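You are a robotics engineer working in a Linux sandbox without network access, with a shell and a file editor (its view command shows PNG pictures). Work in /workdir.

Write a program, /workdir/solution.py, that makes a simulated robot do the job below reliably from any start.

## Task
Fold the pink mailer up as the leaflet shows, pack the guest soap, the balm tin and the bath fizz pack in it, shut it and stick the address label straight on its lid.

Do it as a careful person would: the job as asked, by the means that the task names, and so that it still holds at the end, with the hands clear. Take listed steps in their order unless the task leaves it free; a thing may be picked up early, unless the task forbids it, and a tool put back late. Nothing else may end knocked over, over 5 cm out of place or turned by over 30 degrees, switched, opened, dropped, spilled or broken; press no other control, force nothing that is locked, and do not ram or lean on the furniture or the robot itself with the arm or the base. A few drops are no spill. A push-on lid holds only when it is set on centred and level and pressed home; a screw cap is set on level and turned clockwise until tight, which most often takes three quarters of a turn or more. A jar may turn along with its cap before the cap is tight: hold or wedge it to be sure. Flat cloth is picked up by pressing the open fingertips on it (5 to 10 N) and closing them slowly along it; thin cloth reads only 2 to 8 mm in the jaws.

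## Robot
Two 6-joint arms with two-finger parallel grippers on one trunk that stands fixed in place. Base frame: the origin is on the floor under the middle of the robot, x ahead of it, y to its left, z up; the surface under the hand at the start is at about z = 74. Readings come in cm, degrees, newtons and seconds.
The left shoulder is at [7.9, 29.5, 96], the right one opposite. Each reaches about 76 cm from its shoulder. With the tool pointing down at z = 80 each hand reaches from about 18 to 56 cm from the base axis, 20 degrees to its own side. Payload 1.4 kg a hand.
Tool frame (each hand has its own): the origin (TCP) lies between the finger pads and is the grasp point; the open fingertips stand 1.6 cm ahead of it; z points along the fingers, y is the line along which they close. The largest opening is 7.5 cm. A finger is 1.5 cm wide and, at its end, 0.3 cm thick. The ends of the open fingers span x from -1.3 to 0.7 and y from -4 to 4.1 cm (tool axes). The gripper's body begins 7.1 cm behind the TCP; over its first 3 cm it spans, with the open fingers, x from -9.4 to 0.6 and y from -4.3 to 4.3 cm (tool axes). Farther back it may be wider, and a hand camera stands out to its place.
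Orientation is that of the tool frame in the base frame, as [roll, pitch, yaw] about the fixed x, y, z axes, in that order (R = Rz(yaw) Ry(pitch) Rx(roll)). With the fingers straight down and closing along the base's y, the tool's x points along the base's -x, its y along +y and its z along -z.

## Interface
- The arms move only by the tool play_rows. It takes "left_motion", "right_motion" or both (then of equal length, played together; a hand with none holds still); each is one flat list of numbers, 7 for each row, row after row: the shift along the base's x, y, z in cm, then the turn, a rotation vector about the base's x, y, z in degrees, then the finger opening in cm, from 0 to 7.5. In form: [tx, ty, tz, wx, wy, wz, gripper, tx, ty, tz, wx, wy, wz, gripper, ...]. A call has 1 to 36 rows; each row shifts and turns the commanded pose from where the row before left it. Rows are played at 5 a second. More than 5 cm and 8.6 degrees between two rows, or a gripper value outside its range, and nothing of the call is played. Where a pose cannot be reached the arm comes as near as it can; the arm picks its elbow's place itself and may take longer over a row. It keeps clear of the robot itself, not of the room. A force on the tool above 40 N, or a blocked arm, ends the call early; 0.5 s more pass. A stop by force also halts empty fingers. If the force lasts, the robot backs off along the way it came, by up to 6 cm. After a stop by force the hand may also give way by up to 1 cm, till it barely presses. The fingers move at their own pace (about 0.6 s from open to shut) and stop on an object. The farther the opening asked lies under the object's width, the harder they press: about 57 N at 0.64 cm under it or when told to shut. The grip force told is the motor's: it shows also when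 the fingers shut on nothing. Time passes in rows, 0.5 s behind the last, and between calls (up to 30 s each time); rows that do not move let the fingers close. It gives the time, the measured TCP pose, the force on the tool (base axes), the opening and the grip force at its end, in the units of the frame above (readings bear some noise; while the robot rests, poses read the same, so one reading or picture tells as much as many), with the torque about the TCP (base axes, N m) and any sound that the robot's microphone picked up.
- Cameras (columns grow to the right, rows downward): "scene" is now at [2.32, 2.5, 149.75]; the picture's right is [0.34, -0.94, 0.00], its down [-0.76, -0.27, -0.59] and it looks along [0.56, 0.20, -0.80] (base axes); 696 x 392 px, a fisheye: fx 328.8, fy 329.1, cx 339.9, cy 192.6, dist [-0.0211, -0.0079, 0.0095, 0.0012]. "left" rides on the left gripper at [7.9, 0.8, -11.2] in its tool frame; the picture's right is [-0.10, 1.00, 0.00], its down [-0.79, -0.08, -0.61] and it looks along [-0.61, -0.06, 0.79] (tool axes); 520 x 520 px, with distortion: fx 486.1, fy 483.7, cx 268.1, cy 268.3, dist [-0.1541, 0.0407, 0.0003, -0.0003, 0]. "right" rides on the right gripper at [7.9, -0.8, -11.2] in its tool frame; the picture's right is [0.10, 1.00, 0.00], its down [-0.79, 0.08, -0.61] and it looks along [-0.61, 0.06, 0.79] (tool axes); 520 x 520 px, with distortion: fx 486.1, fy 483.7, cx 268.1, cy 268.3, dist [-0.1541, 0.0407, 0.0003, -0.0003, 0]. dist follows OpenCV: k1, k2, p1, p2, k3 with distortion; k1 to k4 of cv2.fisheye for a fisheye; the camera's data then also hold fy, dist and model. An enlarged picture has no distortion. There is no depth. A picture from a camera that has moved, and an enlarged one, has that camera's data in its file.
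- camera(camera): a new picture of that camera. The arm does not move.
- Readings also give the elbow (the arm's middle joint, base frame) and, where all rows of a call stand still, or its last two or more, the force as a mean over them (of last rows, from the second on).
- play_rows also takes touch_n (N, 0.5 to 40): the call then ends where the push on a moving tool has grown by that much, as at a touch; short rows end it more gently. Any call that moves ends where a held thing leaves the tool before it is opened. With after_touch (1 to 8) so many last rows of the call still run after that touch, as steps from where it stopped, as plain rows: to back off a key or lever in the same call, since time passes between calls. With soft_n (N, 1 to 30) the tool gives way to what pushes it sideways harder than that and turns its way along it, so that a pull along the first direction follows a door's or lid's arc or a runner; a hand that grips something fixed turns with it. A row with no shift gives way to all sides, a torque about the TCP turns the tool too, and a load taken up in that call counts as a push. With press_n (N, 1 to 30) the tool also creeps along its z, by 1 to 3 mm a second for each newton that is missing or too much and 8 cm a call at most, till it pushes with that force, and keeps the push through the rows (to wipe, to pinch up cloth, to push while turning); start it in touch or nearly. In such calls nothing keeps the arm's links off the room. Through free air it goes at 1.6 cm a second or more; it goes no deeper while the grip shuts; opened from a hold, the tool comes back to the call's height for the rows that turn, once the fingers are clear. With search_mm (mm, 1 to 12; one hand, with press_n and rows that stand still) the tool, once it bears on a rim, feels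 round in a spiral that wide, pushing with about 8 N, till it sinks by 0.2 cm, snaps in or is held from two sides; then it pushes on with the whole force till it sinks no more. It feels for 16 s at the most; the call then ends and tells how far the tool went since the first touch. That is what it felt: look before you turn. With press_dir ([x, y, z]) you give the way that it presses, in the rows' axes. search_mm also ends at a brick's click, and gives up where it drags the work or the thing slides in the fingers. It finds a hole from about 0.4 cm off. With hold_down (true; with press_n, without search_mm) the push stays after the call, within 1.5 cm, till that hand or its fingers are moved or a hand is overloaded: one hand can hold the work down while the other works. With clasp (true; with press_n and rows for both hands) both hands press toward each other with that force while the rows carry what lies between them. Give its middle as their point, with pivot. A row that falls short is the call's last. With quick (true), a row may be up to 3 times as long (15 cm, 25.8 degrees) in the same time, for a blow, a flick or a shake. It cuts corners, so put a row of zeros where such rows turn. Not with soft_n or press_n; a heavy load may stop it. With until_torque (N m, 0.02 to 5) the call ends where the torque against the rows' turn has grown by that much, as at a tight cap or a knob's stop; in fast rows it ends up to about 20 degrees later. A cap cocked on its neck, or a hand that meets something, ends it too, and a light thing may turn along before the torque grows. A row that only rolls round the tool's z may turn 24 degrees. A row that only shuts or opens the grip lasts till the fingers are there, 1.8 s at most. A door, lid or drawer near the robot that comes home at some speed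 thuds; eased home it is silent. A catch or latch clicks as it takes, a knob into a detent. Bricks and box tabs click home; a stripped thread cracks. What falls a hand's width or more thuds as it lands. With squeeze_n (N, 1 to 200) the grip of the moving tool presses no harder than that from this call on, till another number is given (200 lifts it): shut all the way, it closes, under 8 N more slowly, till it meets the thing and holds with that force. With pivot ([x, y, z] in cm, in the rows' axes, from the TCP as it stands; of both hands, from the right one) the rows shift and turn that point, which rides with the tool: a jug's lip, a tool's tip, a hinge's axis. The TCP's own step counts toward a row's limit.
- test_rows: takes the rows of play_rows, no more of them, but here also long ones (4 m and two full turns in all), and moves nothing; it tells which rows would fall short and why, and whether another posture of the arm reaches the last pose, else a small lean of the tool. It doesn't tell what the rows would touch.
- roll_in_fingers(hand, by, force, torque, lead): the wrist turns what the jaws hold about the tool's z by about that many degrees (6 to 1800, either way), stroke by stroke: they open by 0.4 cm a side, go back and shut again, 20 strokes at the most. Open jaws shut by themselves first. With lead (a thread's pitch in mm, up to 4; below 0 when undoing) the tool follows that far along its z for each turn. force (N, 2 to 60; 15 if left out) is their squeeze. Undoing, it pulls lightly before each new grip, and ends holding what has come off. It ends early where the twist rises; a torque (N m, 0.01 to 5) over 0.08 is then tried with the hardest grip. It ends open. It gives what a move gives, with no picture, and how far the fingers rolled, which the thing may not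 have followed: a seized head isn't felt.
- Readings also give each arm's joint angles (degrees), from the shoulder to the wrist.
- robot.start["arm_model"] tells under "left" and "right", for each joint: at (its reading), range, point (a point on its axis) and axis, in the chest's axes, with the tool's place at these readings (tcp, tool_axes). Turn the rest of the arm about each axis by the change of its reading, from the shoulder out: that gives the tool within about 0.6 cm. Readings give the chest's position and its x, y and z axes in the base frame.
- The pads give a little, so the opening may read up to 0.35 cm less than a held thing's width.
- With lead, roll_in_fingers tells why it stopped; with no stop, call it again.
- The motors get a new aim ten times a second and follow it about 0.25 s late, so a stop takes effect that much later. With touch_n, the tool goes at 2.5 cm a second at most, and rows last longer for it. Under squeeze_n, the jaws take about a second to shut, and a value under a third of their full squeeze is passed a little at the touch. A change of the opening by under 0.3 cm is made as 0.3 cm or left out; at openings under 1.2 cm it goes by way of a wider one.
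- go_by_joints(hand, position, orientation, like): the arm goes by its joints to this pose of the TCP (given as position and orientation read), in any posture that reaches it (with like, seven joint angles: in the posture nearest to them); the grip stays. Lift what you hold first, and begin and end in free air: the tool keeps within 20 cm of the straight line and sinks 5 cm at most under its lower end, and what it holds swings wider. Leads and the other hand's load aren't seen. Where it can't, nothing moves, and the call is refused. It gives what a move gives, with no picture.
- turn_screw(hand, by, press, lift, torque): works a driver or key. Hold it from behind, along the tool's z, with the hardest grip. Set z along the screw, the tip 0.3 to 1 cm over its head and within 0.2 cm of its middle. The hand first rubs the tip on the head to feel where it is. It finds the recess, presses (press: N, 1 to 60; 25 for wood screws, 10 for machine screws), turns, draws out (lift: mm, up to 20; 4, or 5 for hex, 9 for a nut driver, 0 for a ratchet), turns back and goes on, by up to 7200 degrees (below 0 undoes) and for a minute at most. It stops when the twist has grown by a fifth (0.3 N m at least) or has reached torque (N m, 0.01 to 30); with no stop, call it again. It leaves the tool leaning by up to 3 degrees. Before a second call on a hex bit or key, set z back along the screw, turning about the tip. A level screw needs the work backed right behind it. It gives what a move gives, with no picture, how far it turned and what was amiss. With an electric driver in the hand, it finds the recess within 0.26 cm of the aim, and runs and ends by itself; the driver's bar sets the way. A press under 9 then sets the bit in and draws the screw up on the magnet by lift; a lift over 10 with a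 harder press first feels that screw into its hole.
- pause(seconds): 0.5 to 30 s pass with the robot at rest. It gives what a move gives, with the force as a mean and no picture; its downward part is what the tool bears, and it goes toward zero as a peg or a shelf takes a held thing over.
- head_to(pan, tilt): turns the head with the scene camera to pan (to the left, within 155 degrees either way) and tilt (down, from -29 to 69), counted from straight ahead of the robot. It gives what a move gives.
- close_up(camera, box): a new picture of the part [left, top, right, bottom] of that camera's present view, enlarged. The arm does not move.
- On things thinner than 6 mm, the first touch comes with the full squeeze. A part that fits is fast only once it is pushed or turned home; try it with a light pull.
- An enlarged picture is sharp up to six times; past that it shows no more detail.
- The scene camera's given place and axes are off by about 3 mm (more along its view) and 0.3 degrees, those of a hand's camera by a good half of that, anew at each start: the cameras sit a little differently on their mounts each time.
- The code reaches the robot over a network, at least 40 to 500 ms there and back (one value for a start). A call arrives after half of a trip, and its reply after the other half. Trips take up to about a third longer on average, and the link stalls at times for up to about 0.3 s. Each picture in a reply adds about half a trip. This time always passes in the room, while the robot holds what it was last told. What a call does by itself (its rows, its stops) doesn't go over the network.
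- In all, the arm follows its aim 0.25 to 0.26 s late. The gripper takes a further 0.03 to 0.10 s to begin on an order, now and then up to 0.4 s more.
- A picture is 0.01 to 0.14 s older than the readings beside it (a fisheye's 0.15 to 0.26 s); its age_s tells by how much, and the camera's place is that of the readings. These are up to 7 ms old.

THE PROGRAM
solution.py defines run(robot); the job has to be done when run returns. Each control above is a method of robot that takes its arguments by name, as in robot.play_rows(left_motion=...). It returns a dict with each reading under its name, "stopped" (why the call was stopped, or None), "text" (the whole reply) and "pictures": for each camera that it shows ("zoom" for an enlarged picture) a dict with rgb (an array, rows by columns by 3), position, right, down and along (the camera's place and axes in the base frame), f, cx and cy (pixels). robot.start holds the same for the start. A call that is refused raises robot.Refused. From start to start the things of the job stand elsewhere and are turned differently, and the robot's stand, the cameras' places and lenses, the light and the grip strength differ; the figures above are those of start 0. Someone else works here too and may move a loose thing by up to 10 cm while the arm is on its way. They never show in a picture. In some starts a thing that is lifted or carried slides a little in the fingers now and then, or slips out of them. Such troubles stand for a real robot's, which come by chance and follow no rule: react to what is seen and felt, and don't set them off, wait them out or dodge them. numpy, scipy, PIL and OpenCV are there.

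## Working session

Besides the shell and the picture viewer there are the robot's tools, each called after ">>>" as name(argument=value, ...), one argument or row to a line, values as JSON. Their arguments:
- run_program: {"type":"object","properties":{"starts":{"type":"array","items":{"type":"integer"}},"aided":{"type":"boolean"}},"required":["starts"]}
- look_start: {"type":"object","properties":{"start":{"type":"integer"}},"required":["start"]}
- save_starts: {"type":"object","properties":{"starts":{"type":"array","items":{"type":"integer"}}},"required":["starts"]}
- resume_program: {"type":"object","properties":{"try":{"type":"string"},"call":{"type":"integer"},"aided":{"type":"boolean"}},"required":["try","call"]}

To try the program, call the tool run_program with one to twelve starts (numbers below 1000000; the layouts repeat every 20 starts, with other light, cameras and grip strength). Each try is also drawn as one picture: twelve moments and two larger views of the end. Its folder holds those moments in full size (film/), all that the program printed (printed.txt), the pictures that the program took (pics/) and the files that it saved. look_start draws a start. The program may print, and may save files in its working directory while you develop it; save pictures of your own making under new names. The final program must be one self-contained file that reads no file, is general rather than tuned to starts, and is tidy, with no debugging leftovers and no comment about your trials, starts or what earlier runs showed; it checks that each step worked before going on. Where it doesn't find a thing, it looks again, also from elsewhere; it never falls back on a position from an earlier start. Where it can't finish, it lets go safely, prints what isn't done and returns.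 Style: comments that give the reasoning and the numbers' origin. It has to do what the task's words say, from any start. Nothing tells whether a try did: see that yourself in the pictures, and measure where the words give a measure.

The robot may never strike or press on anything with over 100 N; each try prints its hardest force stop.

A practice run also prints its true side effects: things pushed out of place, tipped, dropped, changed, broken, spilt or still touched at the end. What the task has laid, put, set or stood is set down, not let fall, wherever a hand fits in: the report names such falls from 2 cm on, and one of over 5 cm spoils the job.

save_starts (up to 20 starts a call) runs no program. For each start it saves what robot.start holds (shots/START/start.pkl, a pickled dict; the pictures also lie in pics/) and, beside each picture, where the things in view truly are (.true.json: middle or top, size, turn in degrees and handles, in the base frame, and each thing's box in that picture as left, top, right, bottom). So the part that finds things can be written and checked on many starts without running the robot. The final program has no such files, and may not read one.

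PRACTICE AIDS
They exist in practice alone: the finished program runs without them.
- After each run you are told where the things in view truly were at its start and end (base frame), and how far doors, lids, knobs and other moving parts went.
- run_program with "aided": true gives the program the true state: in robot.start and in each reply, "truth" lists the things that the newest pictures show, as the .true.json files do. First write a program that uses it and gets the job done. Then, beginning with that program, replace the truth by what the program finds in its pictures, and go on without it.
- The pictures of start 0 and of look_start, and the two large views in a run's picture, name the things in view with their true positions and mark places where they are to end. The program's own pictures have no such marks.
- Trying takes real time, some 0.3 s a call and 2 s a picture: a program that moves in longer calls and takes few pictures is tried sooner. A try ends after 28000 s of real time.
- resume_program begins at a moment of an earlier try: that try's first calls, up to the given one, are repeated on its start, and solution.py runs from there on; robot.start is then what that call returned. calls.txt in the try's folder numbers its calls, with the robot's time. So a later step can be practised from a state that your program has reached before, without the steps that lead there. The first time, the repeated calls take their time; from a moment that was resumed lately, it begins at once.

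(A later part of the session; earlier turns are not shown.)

View /workdir/pics/m.png

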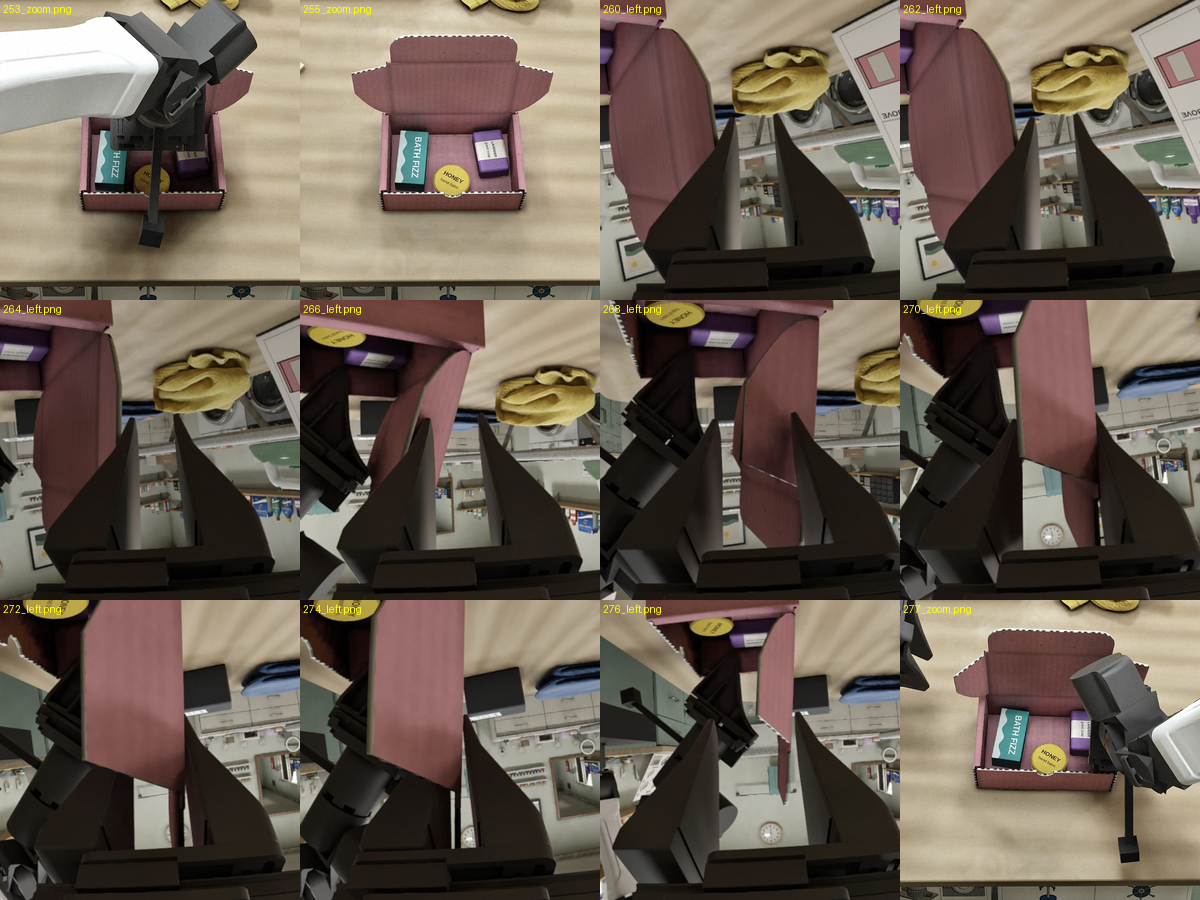

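```bash
cd /workdir && ls && wc -l dev/*.py && cat dev/e_job.py
```

```text
B
L
build.sh
dev
dry.py
mont.py
opt.py
pics
runs
shots
solution.py
start0
  121 dev/a_kin.py
   72 dev/b_model.py
   53 dev/b_shape.py
   95 dev/c_see.py
  329 dev/d_move.py
  317 dev/e_job.py
   17 dev/exp.py
   17 dev/kin0.py
   20 dev/lib.py
   48 dev/t1.py
    9 dev/t10.py
   26 dev/t2.py
   16 dev/t3.py
   30 dev/t4.py
   11 dev/t5.py
    6 dev/t6.py
   15 dev/t7.py
   19 dev/t8.py
   17 dev/t9.py
   35 dev/x1.py
   97 dev/z_dev.py
 1370 total


PAD = np.array([-0.5, 0, 0.3])
CREASE = 1.35
GIFTS = {"bath fizz pack": (7.8, 3.8, 2.4), "guest soap": (6.2, 4.0, 2.2), "balm tin": (4.7, 4.7, 2.1)}


def cosd(deg):
    return np.cos(np.radians(deg))


def sind(deg):
    return np.sin(np.radians(deg))


def jaws(camera, lean=0, roll=0):
    """Tool axes: from fingers straight down with the camera toward that heading, the hand leans to the camera's side
    (the pads keep their planes) and rolls to the left of it (one fingertip rises over the other)."""
    return rot(Z, camera) @ rot(X, -roll) @ rot(Y, lean) @ np.diag([1., -1, -1])


def fingertip(R, toward, width):
    """The lowest corner of the fingertip that lies toward a direction, on its pad."""
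    return np.array([-np.clip(4 * R[2, 0], -0.6, 0.6), np.sign(R[:, 1] @ toward) * width / 2, 1.6])


def raised(T, by):
    return pose(p=by * Z) @ T


class Job(Rig):
    def __init__(self, robot):
        super().__init__(robot)
        self.angles = dict.fromkeys(PANELS, 0.0)

    def at(self, p, R, point=TIP):
        return self.box @ tool(p, R, point)

    def land(self, hand, T, width, push):
        """Set the fingertips down at T. The last 6 mm are made by the push alone, so that it comes out right wherever they touch."""
        rise = jacobian(hand, ik(hand, T)[0], TIP + push.force[3:])[2]
        hover = Push(0.006 / (rise @ np.radians(rise / STIFFNESS)) * Z, TIP + push.force[3:])
        self.go(hand, TRAVEL, (raised(T, 7), width), BRISK, (raised(T, 0.7), hover), SLOW, T, width, Push(), push)

    def hold(self, hand, u, v, R, force=20, width=OPEN):
        point = fingertip(R, X, 0)
        self.land(hand, self.at((u, v, CARD), R, point), width, Push(-force * Z, point))

    def let_go(self, hand, *path):
        """Take the push off where the hand really is, so that it does not flick the card, and leave."""
        now = self.arm[hand].now
        self.go(hand, (raised(now, 0.3), Push()), BRISK, raised(now, 2), *path)

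    def follow(self, hand, path, stride=1.5, limit=5.0):
        """Push along a path of (pose, opening, push). The wrist yields by about 1 cm for each newton, so the hand goes
        by strides from where it has really got to, and adds force while it lags. Gives the index that it has reached."""
        arm = self.arm[hand]
        spots = np.array([apply(T, push.point) for T, _, push in path])
        run = np.r_[0, np.cumsum(np.linalg.norm(np.diff(spots, axis=0), axis=1))]
        reached, aimed, extra, last = 0, 0, 0.0, len(path) - 1
        for _ in range(5 + int(1.6 * run[-1] / stride)):
            T, width, push = path[aimed]
            along = unit(push.force[:3])
            self.go(hand, (T, width, Push(push.force[:3] + extra * along, push.point)), speed=8, rest=0)
            tip = apply(arm.now, push.point)
            reached = np.linalg.norm(spots - tip, axis=1).argmin()
            lag = (spots[aimed] - tip) @ along
            if aimed == last and (lag < 0.4 or extra > 2):
                return last
            extra = np.clip(extra + lag, -0.8 * np.linalg.norm(push.force[:3]), limit)
            aimed = max(aimed, min(last, np.searchsorted(run, run[reached] + stride)))
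        return reached

    def drag(self, goal):
        hand = "left" if self.box[1, 3] + goal[1, 3] > -6 else "right"
        arm = self.arm[hand]
        self.park(OTHER[hand])
        self.hold(hand, 0, 0, jaws(SIDE[hand] * 100, 15), 8, 5.5)
        grip = inv(arm.now) @ self.box
        for _ in range(3):
            box = arm.now @ grip
            self.go(hand, STEADY, goal @ inv(level(*box[:2, 3], self.table, yaw_of(box))) @ arm.goal)
        self.box = goal
        self.let_go(hand, raised(arm.now, 8))
        self.park(hand)
        self.look()

    def flick(self, hand, spot, out, R, turns):
        """Crease a flat flap: a fingertip on the table is drawn against the cut edge and takes it up by friction.
        turns gives the angles to reach; its last panel bears the spot."""
        point, panel = fingertip(R, out, 4.2), list(turns)[-1]

        def step(share):
            F = panel_poses({name: share * angle for name, angle in turns.items()})[panel]
            return self.at(apply(F, (*spot, -CARD / 2) - 0.2 * out), R, point), Push((self.box @ F)[:3, :3] @ (share * Z - 5 * out), point)

        T, push = step(0)
        wide = fingertip(R, out, 6.6)
        self.land(hand, self.at((*spot, 0) + out, R, wide), 6.6, Push(-4.5 * Z, wide))
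        self.go(hand, (T, 4.2, Push(push.force[:3] - 4.5 * Z, point)), 4.2, rest=0)
        self.go(hand, Pace(4), push, *map(step, np.linspace(0.12, 1, 8)), rest=2)
        self.go(hand, STEADY, (raised(step(0.85)[0], 1.5), Push()), rest=0)

    def sweep(self, hand, hinge, out, span, attitude, end):
        """Fold a raised flap right over: the outer finger's pad raises it by its edge, then the fingertip presses it down.
        attitude gives the tool's axes and the opening for each angle of the flap."""
        def spoke(angle):
            return out * cosd(angle) + Z * sind(angle)

        def step(angle):
            R, width = attitude(angle)
            point, length, slope = fingertip(R, out, width), 5.35, 90 - np.degrees(np.arcsin(abs(R[2, 1])))
            overlap, square = np.interp(angle, (20, 45, 90), (1.3, 2.2, 1.6)), max(angle, min(80, slope + 10))
            tip = length * spoke(angle) - overlap * spoke(max(angle, slope)) + CARD * angle / 180 * Z
            lever = np.interp(angle, (slope - 10, slope + 10), (length, length - overlap)) * cosd(square - angle)
            return self.at(hinge + tip, R, point), width, Push(self.box[:3, :3] @ spoke(square + 90) * CREASE * span / lever, point)

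        path = [step(angle) for angle in np.arange(22, end + 1, 2.0)]
        self.follow(hand, path)
        self.let_go(hand, raised(path[-1][0], 8))

    def fold_back_ear(self, hand):
        s, other = SIDE[hand], OTHER[hand]
        R = jaws(180, 4, -8 * s)
        point = fingertip(R, s * Y, 2.6)
        self.hold(other, 2.8, -7 * s, jaws(-90 * s, 36), 20, 0)
        self.flick(hand, (8, s * 13.8), s * Y, R, {hand + " back ear": 70})
        self.go(hand, TRAVEL, (self.at((8, s * 14.7, 7.3), R, point), 2.6), STEADY, self.at((8, s * 14.7, 0.8), R, point), rest=0)
        self.sweep(hand, (8.0, s * 8.48, 0), s * Y, 4.85, lambda angle: (R, 2.6), 170)
        self.angles[hand + " back ear"] = 92
        self.let_go(other, self.at((1.5, -9 * s, 9), jaws(-100 * s, 25)))
        self.park(*HANDS)
        self.look()

    def ear_pose(self, box, wall, ear=90):
        return box @ panel_poses({"back": wall, "left back ear": ear})["left back ear"]

    def stroke(self, place, stay=False):
        """The left hand takes the upright left back ear and turns the back wall up with it, as far as the hand can lean."""
        start, wall = self.box, self.angles["back"]
        lean = max(-12, wall - 48) if stay else -12
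        spot = apply(self.ear_pose(np.eye(4), wall), (min(8.7, 7.4 + wall / 25), 12.4, 0))
        T = [self.at(spot, jaws(180, max(lean, least)), PAD) for least in (0, -4, -90)]
        self.go("left", TRAVEL, (raised(T[0], 4.5), 3.5), STEADY, raised(T[1], 2), T[2], rest=2)
        self.go("left", 0, 0)
        grip = inv(self.ear_pose(start, wall)) @ self.arm["left"].now

        def carried(angle, height):
            gained = 21 * (cosd(wall) - cosd(angle)) / max(1, place[0, 3] - start[0, 3])
            return raised(self.ear_pose(blend(start, place, np.clip(gained, 0, 1)), angle) @ grip, height)

        top = min(wall + 50 - lean, 88)
        self.go("left", STEADY, *(carried(angle, 1.0) for angle in np.linspace(wall + 5, top, 6)))
        if stay:
            self.box, self.angles["back"] = place, 87
            self.go("left", STEADY, raised(self.ear_pose(place, 90) @ grip, 0.5), (self.ear_pose(place, 93) @ grip, Push(-12 * Z, PAD)), (self.ear_pose(place, 87) @ grip, Push(-8 * Z, PAD)))
        else:
            self.angles["back"] = rest = 0.54 * top - 9
            self.go("left", STEADY, *(carried(angle, 0.5) for angle in np.linspace(top, rest, 4)))
            self.box = self.arm["left"].goal @ inv(self.ear_pose(pose(p=0.5 * Z), rest) @ grip)
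            self.go("left", 3.5, raised(self.arm["left"].goal, 3))
        self.look()

    def crease_back(self, x=38):
        for _ in range(4):
            if self.angles["back"] < 33:
                self.stroke(level(float(x), 0, self.table, 0))

    def fold_front(self):
        leaning, hinge = jaws(120, 40, -15), np.array([-5.65, -3.7, 0])

        def attitude(angle):
            lean, roll, width = (np.interp(angle, (55, 135), ends) for ends in ((14, 34), (-29, -22), (5, 2)))
            return jaws(-87, lean, roll), width

        def on_lid(change):
            lid = panel_poses({"back": self.angles["back"] + change})["lid"]
            return self.at(apply(lid, (14.5, 2, CARD / 2)), leaning, fingertip(leaning, X, 0))

        def under(u, z):
            R, width = attitude(0)
            return self.at((u, hinge[1], z), R, fingertip(R, -X, width)), width

        self.go("left", TRAVEL, (raised(on_lid(20), 5), 0), BRISK, on_lid(10), SLOW, on_lid(-13))
        self.go("right", TRAVEL, self.at((-11, -15, 9), jaws(-90, 25, -8)), under(-11.5, 6), STEADY, under(-11.5, 3), under(-9.4, 0.8))
        self.go("left", SLOW, on_lid(5), rest=0)
        self.hold("left", 2.2, 0.3, leaning, 24, 0)
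        self.sweep("right", hinge, -X, 17.2, attitude, 176)
        self.angles.update({"front": 90, "left front ear": -36, "right front ear": -36})
        self.park("right")
        self.let_go("left", raised(self.arm["left"].now, 9))
        self.park("left")
        self.look()

    def fold_front_ear(self, hand):
        s, other = SIDE[hand], OTHER[hand]
        hinge, first, last = np.array([-5.65, s * 8.48, 1.8]), pose(jaws(115 * s, 20, -8 * s)), pose(jaws(100 * s, 45, -6 * s))

        def step(angle):
            spoke, across = np.array([sind(angle), s * cosd(angle), 0]), np.array([cosd(angle), -s * sind(angle), 0])
            R = blend(first, last, np.clip(angle / 160, 0, 1))[:3, :3]
            return self.at(hinge + 3.4 * spoke - 0.7 * across, R), 0, Push(self.box[:3, :3] @ across * CREASE * 4.85 / 3.4)

        self.hold(other, -4.4, -4.3 * s, jaws(-100 * s, 30, -2 * s), 18, 0)
        start = self.angles[hand + " front ear"] - 25
        self.go(hand, TRAVEL, (raised(step(start)[0], 6), 0), STEADY, *(step(angle)[0] for angle in np.linspace(start, 40, 6)), rest=0)
        self.follow(hand, [step(angle) for angle in np.arange(40, 180, 3.0)], stride=2.5)
        self.angles[hand + " front ear"] = 92
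        self.go(hand, (step(170)[0], Push()), *(step(angle)[0] for angle in (140, 110, 70)), BRISK, raised(step(70)[0], 7))
        self.let_go(other, raised(self.arm[other].now, 9))
        self.park(*HANDS)
        self.look()

    def stand_back(self, x=41):
        self.stroke(level(float(x), 0, self.table, 0), stay=True)

    def stand_front(self):
        R = jaws(-150, 25)
        self.go("right", TRAVEL, (self.at((-9, -6, 10), R), 0), BRISK, self.at((-9.3, -6, 4.2), R), STEADY,
                (self.at((-6.2, -6, 4.2), R), Push(3 * self.box[:3, 0])), 0, (self.at((-8, -6, 4.5), R), Push()), BRISK, self.at((-8, -10, 10), R))
        self.angles["front"] = 85

    def hold_wall(self, hand):
        T = self.at((0, SIDE[hand] * 8.48, 2.8), jaws(180, 38), PAD)
        self.go(hand, TRAVEL, (raised(T, 6), 4), BRISK, T, 0, 0)
        self.go(hand, Push(-12 * Z, PAD))

    def leave(self, hand):
        self.go(hand, (self.arm[hand].now, Push()), 4, 4, BRISK, raised(self.arm[hand].now, 6))

    def roll_side(self, hand):
        s, other = SIDE[hand], OTHER[hand]
        arm, holder = self.arm[hand], self.arm[other]
        held, before = holder.goal, holder.now

        def step(out, z, roll, width, inward=0, up=0):
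            R = jaws(180, 35, -s * roll)
            point = fingertip(R, -s * Y, width)
            return self.at((-0.3, s * out, z), R, point), width, Push(self.box[:3, :3] @ (0, -s * inward, up), point)

        self.go(hand, TRAVEL, step(21.5, 8, 15, 0), BRISK, step(22, 2.5, 25, 0))
        self.go(other, self.box @ about((0, -9 * s, 0), X, 8 * s) @ inv(self.box) @ held)
        self.go(hand, step(20.5, 1.7, 28, 0), step(18.3, 1.7, 28, 0))
        self.move({other: [held], hand: [step(18, 1.7, 28, 0, 1.5, 0.5)]})
        self.box = pose(p=(holder.now - before)[:3, 3] * (1, 1, 0)) @ self.box
        marks = np.array([(17.6, 1.9, 28, 0, 1, 1.2), (15.5, 4.2, 28, 0, 1.3, 1.1), (12.5, 6.8, 25, 2, 1.4, 0.4), (9.6, 7.8, 22, 4, 2.5, -0.3), (7.2, 8, 20, 5, 3, -1.5),
                          (5.4, 7.2, 18, 5.2, 2.2, -2.6), (4.7, 5.7, 15, 5, 1.2, -3.4), (4.7, 4, 12, 4.5, 0.3, -4.5), (5.4, 2.4, 7, 3.7, 0, -6), (6.2, 1.1, 1, 2.9, -0.5, -7)])
        self.follow(hand, [step(*(a + t * (b - a))) for a, b in zip(marks, marks[1:]) for t in np.linspace(0.125, 1, 8)], stride=2.5, limit=2)
        self.go(hand, step(7, 1, 0, 2), SLOW, step(8.5, 1, 0, 0), 0, 0)
        R = jaws(180, 35)
        point = fingertip(R, X, 0)
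        ridge = self.at((0, apply(inv(self.box) @ arm.now, TIP)[1], 5.55), R, point)
        self.go(hand, 2.5, 2.5, BRISK, raised(ridge, 1.5), 0, 0, SLOW, ridge, Push(-5 * Z, point), Push(-12 * Z, point))
        self.let_go(hand)
        self.angles.update({hand + " outer": 90, hand + " top": 90, hand + " inner": 90})
        self.look()

    def pack(self, name):
        arm, (length, width, height) = self.arm["left"], GIFTS[name]
        gift = self.find(name)
        u, v, ahead, lean = {"bath fizz pack": (0.6, 3.6, 0.4, 36), "guest soap": (1.9, -3.5, 1.5, 36), "balm tin": (-1.8, -0.2, 0, 28)}[name]

        def grasp(place, turn=0, roll=0):
            R = jaws(180, lean, roll)
            return place @ pose(rot(Z, turn)) @ tool((-ahead, 0, 0.55 + 3 * sind(abs(roll))), R, fingertip(R, X, 0))

        choices = [(turn, roll) for turn in range(0, 360, 20 if name == "balm tin" else 180) for roll in range(-18, 19, 3)]
        T = grasp(gift, *max(choices, key=lambda c: min(8, *(ik("left", raised(grasp(gift, *c), z))[1] for z in (0, 7))) - abs(c[1]) / 3 - abs(ik("left", grasp(gift, *c))[0][5]) / 100))
        self.go("left", TRAVEL, (raised(T, 7), OPEN), BRISK, raised(T, 2.5), STEADY, T, rest=2)
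        self.go("left", 0, 0, 0, squeeze_n=12)
        arm.carried = [apply(inv(T) @ gift, block((-length / 2, length / 2), (-width / 2, width / 2), (0, height)))]
        goal = grasp(self.box @ pose(p=(u, v, CARD)))
        self.go("left", STEADY, raised(T, 2), BRISK, raised(T, 7), Pace(15, swing=True), raised(goal, 7), STEADY, raised(goal, 1), SLOW, (goal, Push(-Z)), rest=2)
        self.go("left", (arm.now, Push()), width + 0.5, width + 0.5, STEADY, raised(arm.now, 3), BRISK, raised(arm.now, 8), squeeze_n=200)
        arm.carried = ()
        self.look()

    def spread(self):
        R = jaws(180, 40)
        T = self.at((0.8, 0, 1), R, fingertip(R, X, 0))
        self.go("left", BRISK, (raised(T, 7), 0), STEADY, T, *np.linspace(1, 5.2, 6), 5.2, 4, BRISK, raised(T, 8))
        self.look()

    def pack_all(self):
        for name in GIFTS:
            if name == "balm tin":
                self.spread()
            self.pack(name)

    def fold_wing(self, hand):
        s = SIDE[hand]
        hinge = apply(panel_poses(self.angles)["lid"], (17.2, s * 7.7, 0))

        def step(angle, heading, width, bend):
            R = jaws(s * heading, 52)
            point = fingertip(R, -X, width)
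            spoke, across = np.array([-sind(angle), s * cosd(angle), 0]), np.array([-cosd(angle), -s * sind(angle), 0])
            push = Push(self.box[:3, :3] @ across * np.interp(angle, (-20, 20), (0.5, 4)), point)
            return self.at(hinge + 3.1 * spoke - 0.5 * across - bend * X, R, point), width, push

        marks = np.array([(-45, 125, 2, 0), (-10, 125, 2, 0.5), (45, 120, 3, 1), (90, 105, 4.2, 0.3), (125, 95, 3.8, 0), (150, 90, 2.6, 0)])
        first = step(*marks[0])
        self.go(hand, TRAVEL, (self.box @ pose(p=(1, 7 * s, 3)) @ inv(self.box) @ first[0], 2), STEADY, first)
        self.follow(hand, [step(*(a + t * (b - a))) for a, b in zip(marks, marks[1:]) for t in np.linspace(0.125, 1, 8)], stride=2, limit=2)
        T, width, _ = step(170, 90, 0.9, 0)
        self.go(hand, SLOW, (T, width, Push()), width, width)
        self.go(hand, (step(125, 90, 4.2, 0)[0], 4.2), step(70, 90, 4.2, 0)[0], BRISK, self.box @ pose(p=(0, 6 * s, 3)) @ inv(self.box) @ step(70, 90, 4.2, 0)[0])
        self.angles[hand + " wing"] = 90
        self.look()

    def shift(self, hand, x, y, yaw=0):
        """The hand that holds a wall sets the box elsewhere."""
        arm, place = self.arm[hand], level(float(x), float(y), self.table, float(yaw))
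        T = place @ inv(self.box) @ arm.goal
        self.go(hand, (raised(arm.goal, 0.5), Push()), BRISK, raised(T, 0.5), STEADY, T, Push(-12 * Z, PAD))
        self.box = place
        self.look()
```

```bash
cd /workdir && cat dev/d_move.py
```

```text
TIP = np.array([0, 0, 1.6])
OPEN = 7.5
STIFFNESS = np.radians([80, 80, 80, 10, 10, 10])


class Push:
    def __init__(self, force=(0, 0, 0), point=TIP):
        self.force, self.point = np.r_[force, np.subtract(point, TIP)], point


class Pace:
    def __init__(self, speed, swing=False):
        self.speed, self.swing = speed, swing


TRAVEL, BRISK, STEADY, SLOW = Pace(22, swing=True), Pace(12), Pace(6), Pace(3)


class Failed(Exception):
    pass


def tool(p, R, point=TIP):
    """The TCP pose that puts a point of the tool at p."""
    return pose(R, np.asarray(p, float) - R @ point)


def rows_needed(hand, a, b, speed):
    """At 5 rows a second, for fingertips that go at that speed (cm/s); no joint turns by more than 7 degrees a row."""
    way = np.linalg.norm(apply(fk(hand, b), TIP) - apply(fk(hand, a), TIP))
    return int(np.ceil(max(way / speed * 5, abs(b - a).max() / min(7, speed * 1.2)) - 1e-6))


def straight(hand, start, end, count):
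    """Joint angles that take the fingertips along a straight line."""
    a, b = (fk(hand, q) @ pose(p=TIP) for q in (start, end))
    line = np.linspace(start, end, count + 1)[1:]
    for k in range(count - 1):
        q, margin = ik(hand, blend(a, b, (k + 1) / count) @ pose(p=-TIP))
        if margin > 0 and abs(q - line[k]).max() < 45:
            line[k] = q
    return line


def sag(q):
    upper, fore, hand = np.radians([90 - q[1], q[1] + q[2] - 90 - FORE_BEND, q[1] + q[2] + q[3] - 90])
    wrist = 1.5 * np.cos(hand)
    elbow = wrist + 4.8 * np.cos(fore)
    return np.array([0, elbow + 8.2 * np.cos(upper), elbow, wrist, 0, 0])


class Arm:
    spring, carried = np.zeros(6), ()

    def __init__(self, hand, reply):
        self.hand = hand
        self.sent = read_pose(hand, reply)
        self.q = ik(hand, self.sent)[0]
        self.grip = OPEN
        self.offset, self.give, self.mount = np.zeros(6), np.zeros(6), np.eye(4)
        self.way = np.zeros(6)
        self.friction = np.array([0.35, 1.5, 1.0, 1.0, 0.9, 0.65])
        self.bias = np.array([0, -0.3, 0.1, -0.2, 0, 0])
        self.lash = np.full(6, 0.15)
        self.push = Push().force
        self.note(reply)

    def note(self, reply):
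        self.read = read_pose(self.hand, reply)
        self.q_read = ik(self.hand, self.read)[0]
        self.width, self.joints = reply[self.hand + "_width"], list(reply[self.hand + "_joint angles"])

    def error(self, q):
        return self.offset + self.give * sag(q) - self.lash * self.way

    @property
    def goal(self):
        return fk(self.hand, self.q)

    @property
    def now(self):
        return fk(self.hand, self.q_read + self.error(self.q_read))

    def load(self):
        """The force that the fingertip exerts, from how far the joints lag behind their aim."""
        lag = ik(self.hand, self.sent)[0] - self.q_read - self.bias - self.friction * self.way
        J = jacobian(self.hand, self.q_read, TIP + self.push[3:])[:3].T
        return np.linalg.lstsq(J / (STIFFNESS * self.friction)[:, None], lag / self.friction, rcond=None)[0]

    def command(self, q, push):
        spring = jacobian(self.hand, q, TIP + push[3:])[:3].T @ push[:3] / STIFFNESS
        turn = spring - self.spring if np.allclose(q, self.q) else q - self.q
        self.way = 0.5 * self.way if push[2] < -6 and np.allclose(turn, 0) else np.clip(self.way + turn / 0.15, -1, 1)
        self.q, self.push, self.spring = q, push, spring
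        aimed = np.clip(q - self.error(q) + self.bias + self.friction * self.way + spring, LOW + 0.3, HIGH - 0.3)
        return fk(self.hand, aimed)


class Rig:
    clicks, box, things = 0, None, {}

    def __init__(self, robot):
        self.robot = robot
        self.arm = {hand: Arm(hand, robot.start) for hand in HANDS}
        self.table = 74.0
        self.scene_mount = np.eye(4)

    def call(self, name, **arguments):
        reply = getattr(self.robot, name)(**arguments)
        self.clicks += sum(line.count("click") for line in reply["text"].splitlines() if line.startswith("heard"))
        if "left_position" in reply:
            for arm in self.arm.values():
                arm.note(reply)
        return reply

    def sampled(self, hand, path, speed, swing):
        """Joint angles, opening and push, one for each row, along a path. Its items are poses, openings, pushes
        and paces; those in one tuple are reached together."""
        arm = self.arm[hand]
        q, grip, push, out = arm.q, arm.grip, arm.push, []
        for item in path:
            end, width, force, n = q, grip, push, 0
            for goal in item if isinstance(item, tuple) else [item]:
                if isinstance(goal, Pace):
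                    speed, swing = goal.speed, goal.swing
                elif isinstance(goal, Push):
                    force = goal.force
                    n = max(n, 1, np.linalg.norm((force - push)[:3]) / 6)
                elif np.isscalar(goal):
                    width, n = goal, max(n, 1)
                else:
                    end, margin = ik(hand, goal)
                    if margin < 0:
                        raise Failed(f"the {hand} hand cannot reach {goal[:3, 3].round(1)} {end.round()}")
            if swing and end is not q:
                corners = self.route(hand, q, end, max(grip, width))
                line = np.concatenate([np.linspace(a, b, rows_needed(hand, a, b, speed) + 1)[1:] for a, b in zip(corners, corners[1:])])
            else:
                line = straight(hand, q, end, max(int(np.ceil(n)), rows_needed(hand, q, end, speed)))
            for k, step in enumerate(line):
                t = (k + 1) / len(line)
                out.append((step, grip + t * (width - grip), push + t * (force - push)))
            q, grip, push = end, width, force
        return out

    def obstacles(self, hand):
        other = self.arm[OTHER[hand]]
        card = list(panel_bodies(self.box, self.angles).values()) if self.box is not None else []
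        return [TRUNK, block((0, 99), (-99, 99), (60, self.table)), *card, *self.things.values(), *arm_parts(other.hand, other.q, other.grip)]

    def route(self, hand, start, end, width):
        """Corners of a way through free air, in joint angles: the direct one, or ever wider detours till one is clear."""
        fences, rng = Fences(self.obstacles(hand)), np.random.default_rng(0)

        def room(q):
            return fences.gaps(arm_parts(hand, q, width) + [apply(fk(hand, q), body) for body in self.arm[hand].carried])

        needed, best = np.minimum(2, np.minimum(room(start), room(end))) - 0.3, (-np.inf, None)
        for spread in np.r_[0, np.linspace(2, 14, 150)]:
            corners = [start, end]
            for t in sorted(rng.random(2)) if spread else ():
                via, margin = ik(hand, pose(p=spread * (rng.normal(size=3) * 0.6 + 0.5 * Z)) @ fk(hand, start + t * (end - start)))
                corners[-1:] = [via, end] if margin > 2 else [end]
            worst = np.inf
            for q in rng.permutation(np.concatenate([np.linspace(a, b, rows_needed(hand, a, b, 9) + 2) for a, b in zip(corners, corners[1:])])):
                worst = min(worst, (room(q) - needed).min())
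                if worst < best[0]:
                    break
            else:
                best = worst, corners
                if worst >= 0:
                    break
        if spread: print('   route', hand, round(spread, 1), round(best[0], 1))  #dev
        return best[1]

    def move(self, paths, speed=6.0, swing=False, rest=1, **options):
        """Play paths ({hand: poses and openings}) together; speed is that of the fingertips in cm/s."""
        steps = {hand: self.sampled(hand, path, speed, swing) for hand, path in paths.items()}
        rows = []
        for k in range(max(map(len, steps.values())) + rest):
            aims = {}
            for hand, step in steps.items():
                arm = self.arm[hand]
                q, arm.grip, push = step[min(k, len(step) - 1)]
                aims[hand] = rows[-1][hand][0] if rows else arm.sent, arm.command(q, push)
            self.dev_check(aims)  #dev
            parts = 1 + int(max((np.linalg.norm(between(a, b).reshape(2, 3), axis=1) / (4.9, 8.5)).max() for a, b in aims.values()))
            rows += [{hand: (blend(a, b, (n + 1) / parts), self.arm[hand].grip) for hand, (a, b) in aims.items()} for n in range(parts)]
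        self.play(rows, **options)

    def play(self, rows, **options):
        """Send rows ({hand: (commanded pose, opening)}). A call that ends early leaves the commanded pose unknown, so it is set anew."""
        while rows:
            count = -(-len(rows) // -(-len(rows) // 36))
            motions = {hand + "_motion": [] for hand in rows[0]}
            for row in rows[:count]:
                for hand, (T, width) in row.items():
                    motions[hand + "_motion"] += [*between(self.arm[hand].sent, T).tolist(), float(width)]
                    self.arm[hand].sent = T
            reply = self.call("play_rows", **motions, **options)
            short = re.search(r"\(row (\d+): ([^;]*); short by ([\d.]+) cm", reply["text"])
            if short and not reply["stopped"] and "meet" not in short[2] and float(short[3]) < 0.3:
                count = int(short[1])
                for hand, (T, _) in rows[count - 1].items():
                    self.command_anew(hand, T)
            elif reply["stopped"] or "out of reach" in reply["text"]:
                for hand, arm in self.arm.items():
                    self.command_anew(hand, arm.read)
                    arm.q, arm.way, arm.push = arm.q_read + arm.error(arm.q_read), np.zeros(6), Push().force
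                raise Failed("a move ended early: " + str(reply["stopped"] or short and short[2]))
            rows = rows[count:]

    def command_anew(self, hand, T):
        arm = self.arm[hand]
        arm.sent = T
        try:
            self.call("go_by_joints", hand=hand, position=T[:3, 3].tolist(), like=arm.joints,
                      orientation=Rot.from_matrix(T[:3, :3]).as_euler("xyz", degrees=True).tolist())
        except self.robot.Refused:
            arm.sent = arm.read

    def go(self, hand, *path, **how):
        self.move({hand: path}, **how)

    def zoom(self, middle, radius):
        """An enlarged scene picture of a ball of that radius."""
        spokes = np.array([self.scene.T[:3, k] * s for k in (0, 1) for s in (1, -1)])
        px = self.scene.project(np.asarray(middle) + radius * spokes)
        size = np.array(self.scene.rgb.shape[1::-1])
        box = np.r_[np.clip(px.min(0), 0, size - 20), np.clip(px.max(0), 20, size)]
        view = View(self.call("close_up", camera="scene", box=[int(b) for b in box])["pictures"]["zoom"])
        view.T = view.T @ self.scene_mount
        return view

    def overview(self, pan=0, tilt=58):
        self.call("head_to", pan=pan, tilt=tilt)
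        self.call("pause", seconds=0.5)
        self.scene = View(self.call("camera", camera="scene")["pictures"]["scene"])
        self.scene.T = self.scene.T @ self.scene_mount
        return self.scene

    def hand_view(self, hand):
        arm = self.arm[hand]
        view = View(self.call("camera", camera=hand)["pictures"][hand])
        view.on_tool = inv(arm.read) @ view.T
        view.T = arm.now @ view.on_tool @ arm.mount
        return view

    def park(self, *hands):
        places = {hand: pose(aim(SIDE[hand] * 40, 0), (25, SIDE[hand] * 46, 98)) for hand in hands}
        paths = {hand: [T] for hand, T in places.items() if not np.allclose(T, self.arm[hand].goal)}
        if paths:
            self.move(paths, speed=20, swing=True)

    def calibrate(self):
        self.park(*HANDS)
        for pan, tilt in ((0, 58), (15, 50), (-15, 50), (0, 66)):
            blank = search_blank(self.overview(pan, tilt), self.table)
            if blank is not None:
                break
        else:
            raise Failed("the mailer was not found")
        view = self.zoom(apply(blank, (6, 0, 0)), 24)
        above = Sighting(view, inv(view.T) @ blank, (25, 12, 6, 4, 3))
        sights = []
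        for hand, arm in self.arm.items():
            s, lags = SIDE[hand], []
            middle = apply(blank, (3, 0, 0))
            bearing = np.degrees(np.arctan2(middle[1] - 30 * s, middle[0] - 6))
            for turn, tilt, roll, distance in ((0, 20, 85, 32), (-50, 35, 100, 26), (-30, 12, 20, 31), (0, 5, -10, 26), (40, 30, -110, 31), (-40, 30, -50, 27)):
                R = aim(bearing + s * turn, tilt, s * roll)
                T = tool(middle, R, np.array([7.9, 0, -11.2]) + distance * np.array([-0.61, 0, 0.79]))
                T[2, 3] = max(T[2, 3], self.table + 11)
                T[0, 3] = max(T[0, 3], 33)
                while ik(hand, T)[1] < 6 and ik(hand, T)[0][2] < 70:
                    T[:3, 3] -= rot(Z, bearing) @ X
                if ik(hand, T)[1] < 3:
                    continue
                self.go(hand, T, speed=20, swing=True, rest=3)
                view = self.hand_view(hand)
                sight = Sighting(view, inv(view.T) @ blank, (60, 40, 25, 15, 8, 5, 4))
                lags.append((arm.way, ik(hand, arm.sent)[0] - arm.q_read))
                print(hand, sight.good, len(sight.points), arm.q.round())  #dev
                if sight.good:
                    sights.append((hand, arm.q_read, arm.way, view.on_tool, sight))
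                    blank = self.adjust(blank, above, sights)
            way, lag = np.array(lags).transpose(1, 2, 0)
            for j in range(6):
                A = np.r_[np.c_[np.ones(way.shape[1]), way[j]], np.eye(2)]
                arm.bias[j], arm.friction[j] = np.linalg.lstsq(A, np.r_[lag[j], arm.bias[j], arm.friction[j]], rcond=None)[0]
            self.park(hand)
        self.box = blank

    def adjust(self, blank, above, sights):
        def weights(sight, floor):
            return np.linalg.cholesky(np.linalg.inv(4 * np.linalg.inv(sight.information) + np.diag(np.square(floor)))).T

        def apart(A, B):
            D = inv(A) @ B
            return np.r_[D[:3, 3], rotvec(D[:3, :3])]

        own = {"left": slice(10, 28), "right": slice(28, 46)}
        per_arm = [1, 1, 1.5, 2, 2, 4] + [0.15, 0.15, 0.2, 0.2, 0.2, 0.2] + [1e-3, 0.04, 0.08, 0.4, 1e-3, 1e-3]
        spread = np.array([3, 3, 0.15, 5] + [0.3, 0.3, 0.5, 0.3, 0.3, 0.3] + 2 * per_arm)
        W = [weights(s[-1], [0.1] * 3 + [0.2] * 3) for s in sights]
        W_above = weights(above, [0.01] * 6)

        def placed(x):
            return level(blank[0, 3] + x[0], blank[1, 3] + x[1], 74 + x[2], yaw_of(blank) + x[3])

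        def misfit(x):
            B = placed(x)
            out = [x / spread, W_above @ apart(above.blank, inv(above.view.T @ nudge(x[4:10])) @ B)]
            for (hand, q, way, on_tool, sight), w in zip(sights, W):
                y = x[own[hand]]
                camera = fk(hand, q + y[:6] + y[12:] * sag(q) - self.arm[hand].lash * way) @ on_tool @ nudge(y[6:12])
                out.append(w @ apart(sight.blank, inv(camera) @ B))
            return np.concatenate(out)

        fit = least_squares(misfit, np.zeros(46), x_scale=spread, loss="soft_l1", f_scale=2, ftol=1e-4)
        x = fit.x
        for hand, arm in self.arm.items():
            y = x[own[hand]]
            arm.offset, arm.mount, arm.give = y[:6], nudge(y[6:12]), y[12:]
        self.table, self.scene_mount = 74 + x[2], nudge(x[4:10])
        self.dev_fit = x, fit.fun[46:].std()  #dev
        return placed(x)
```

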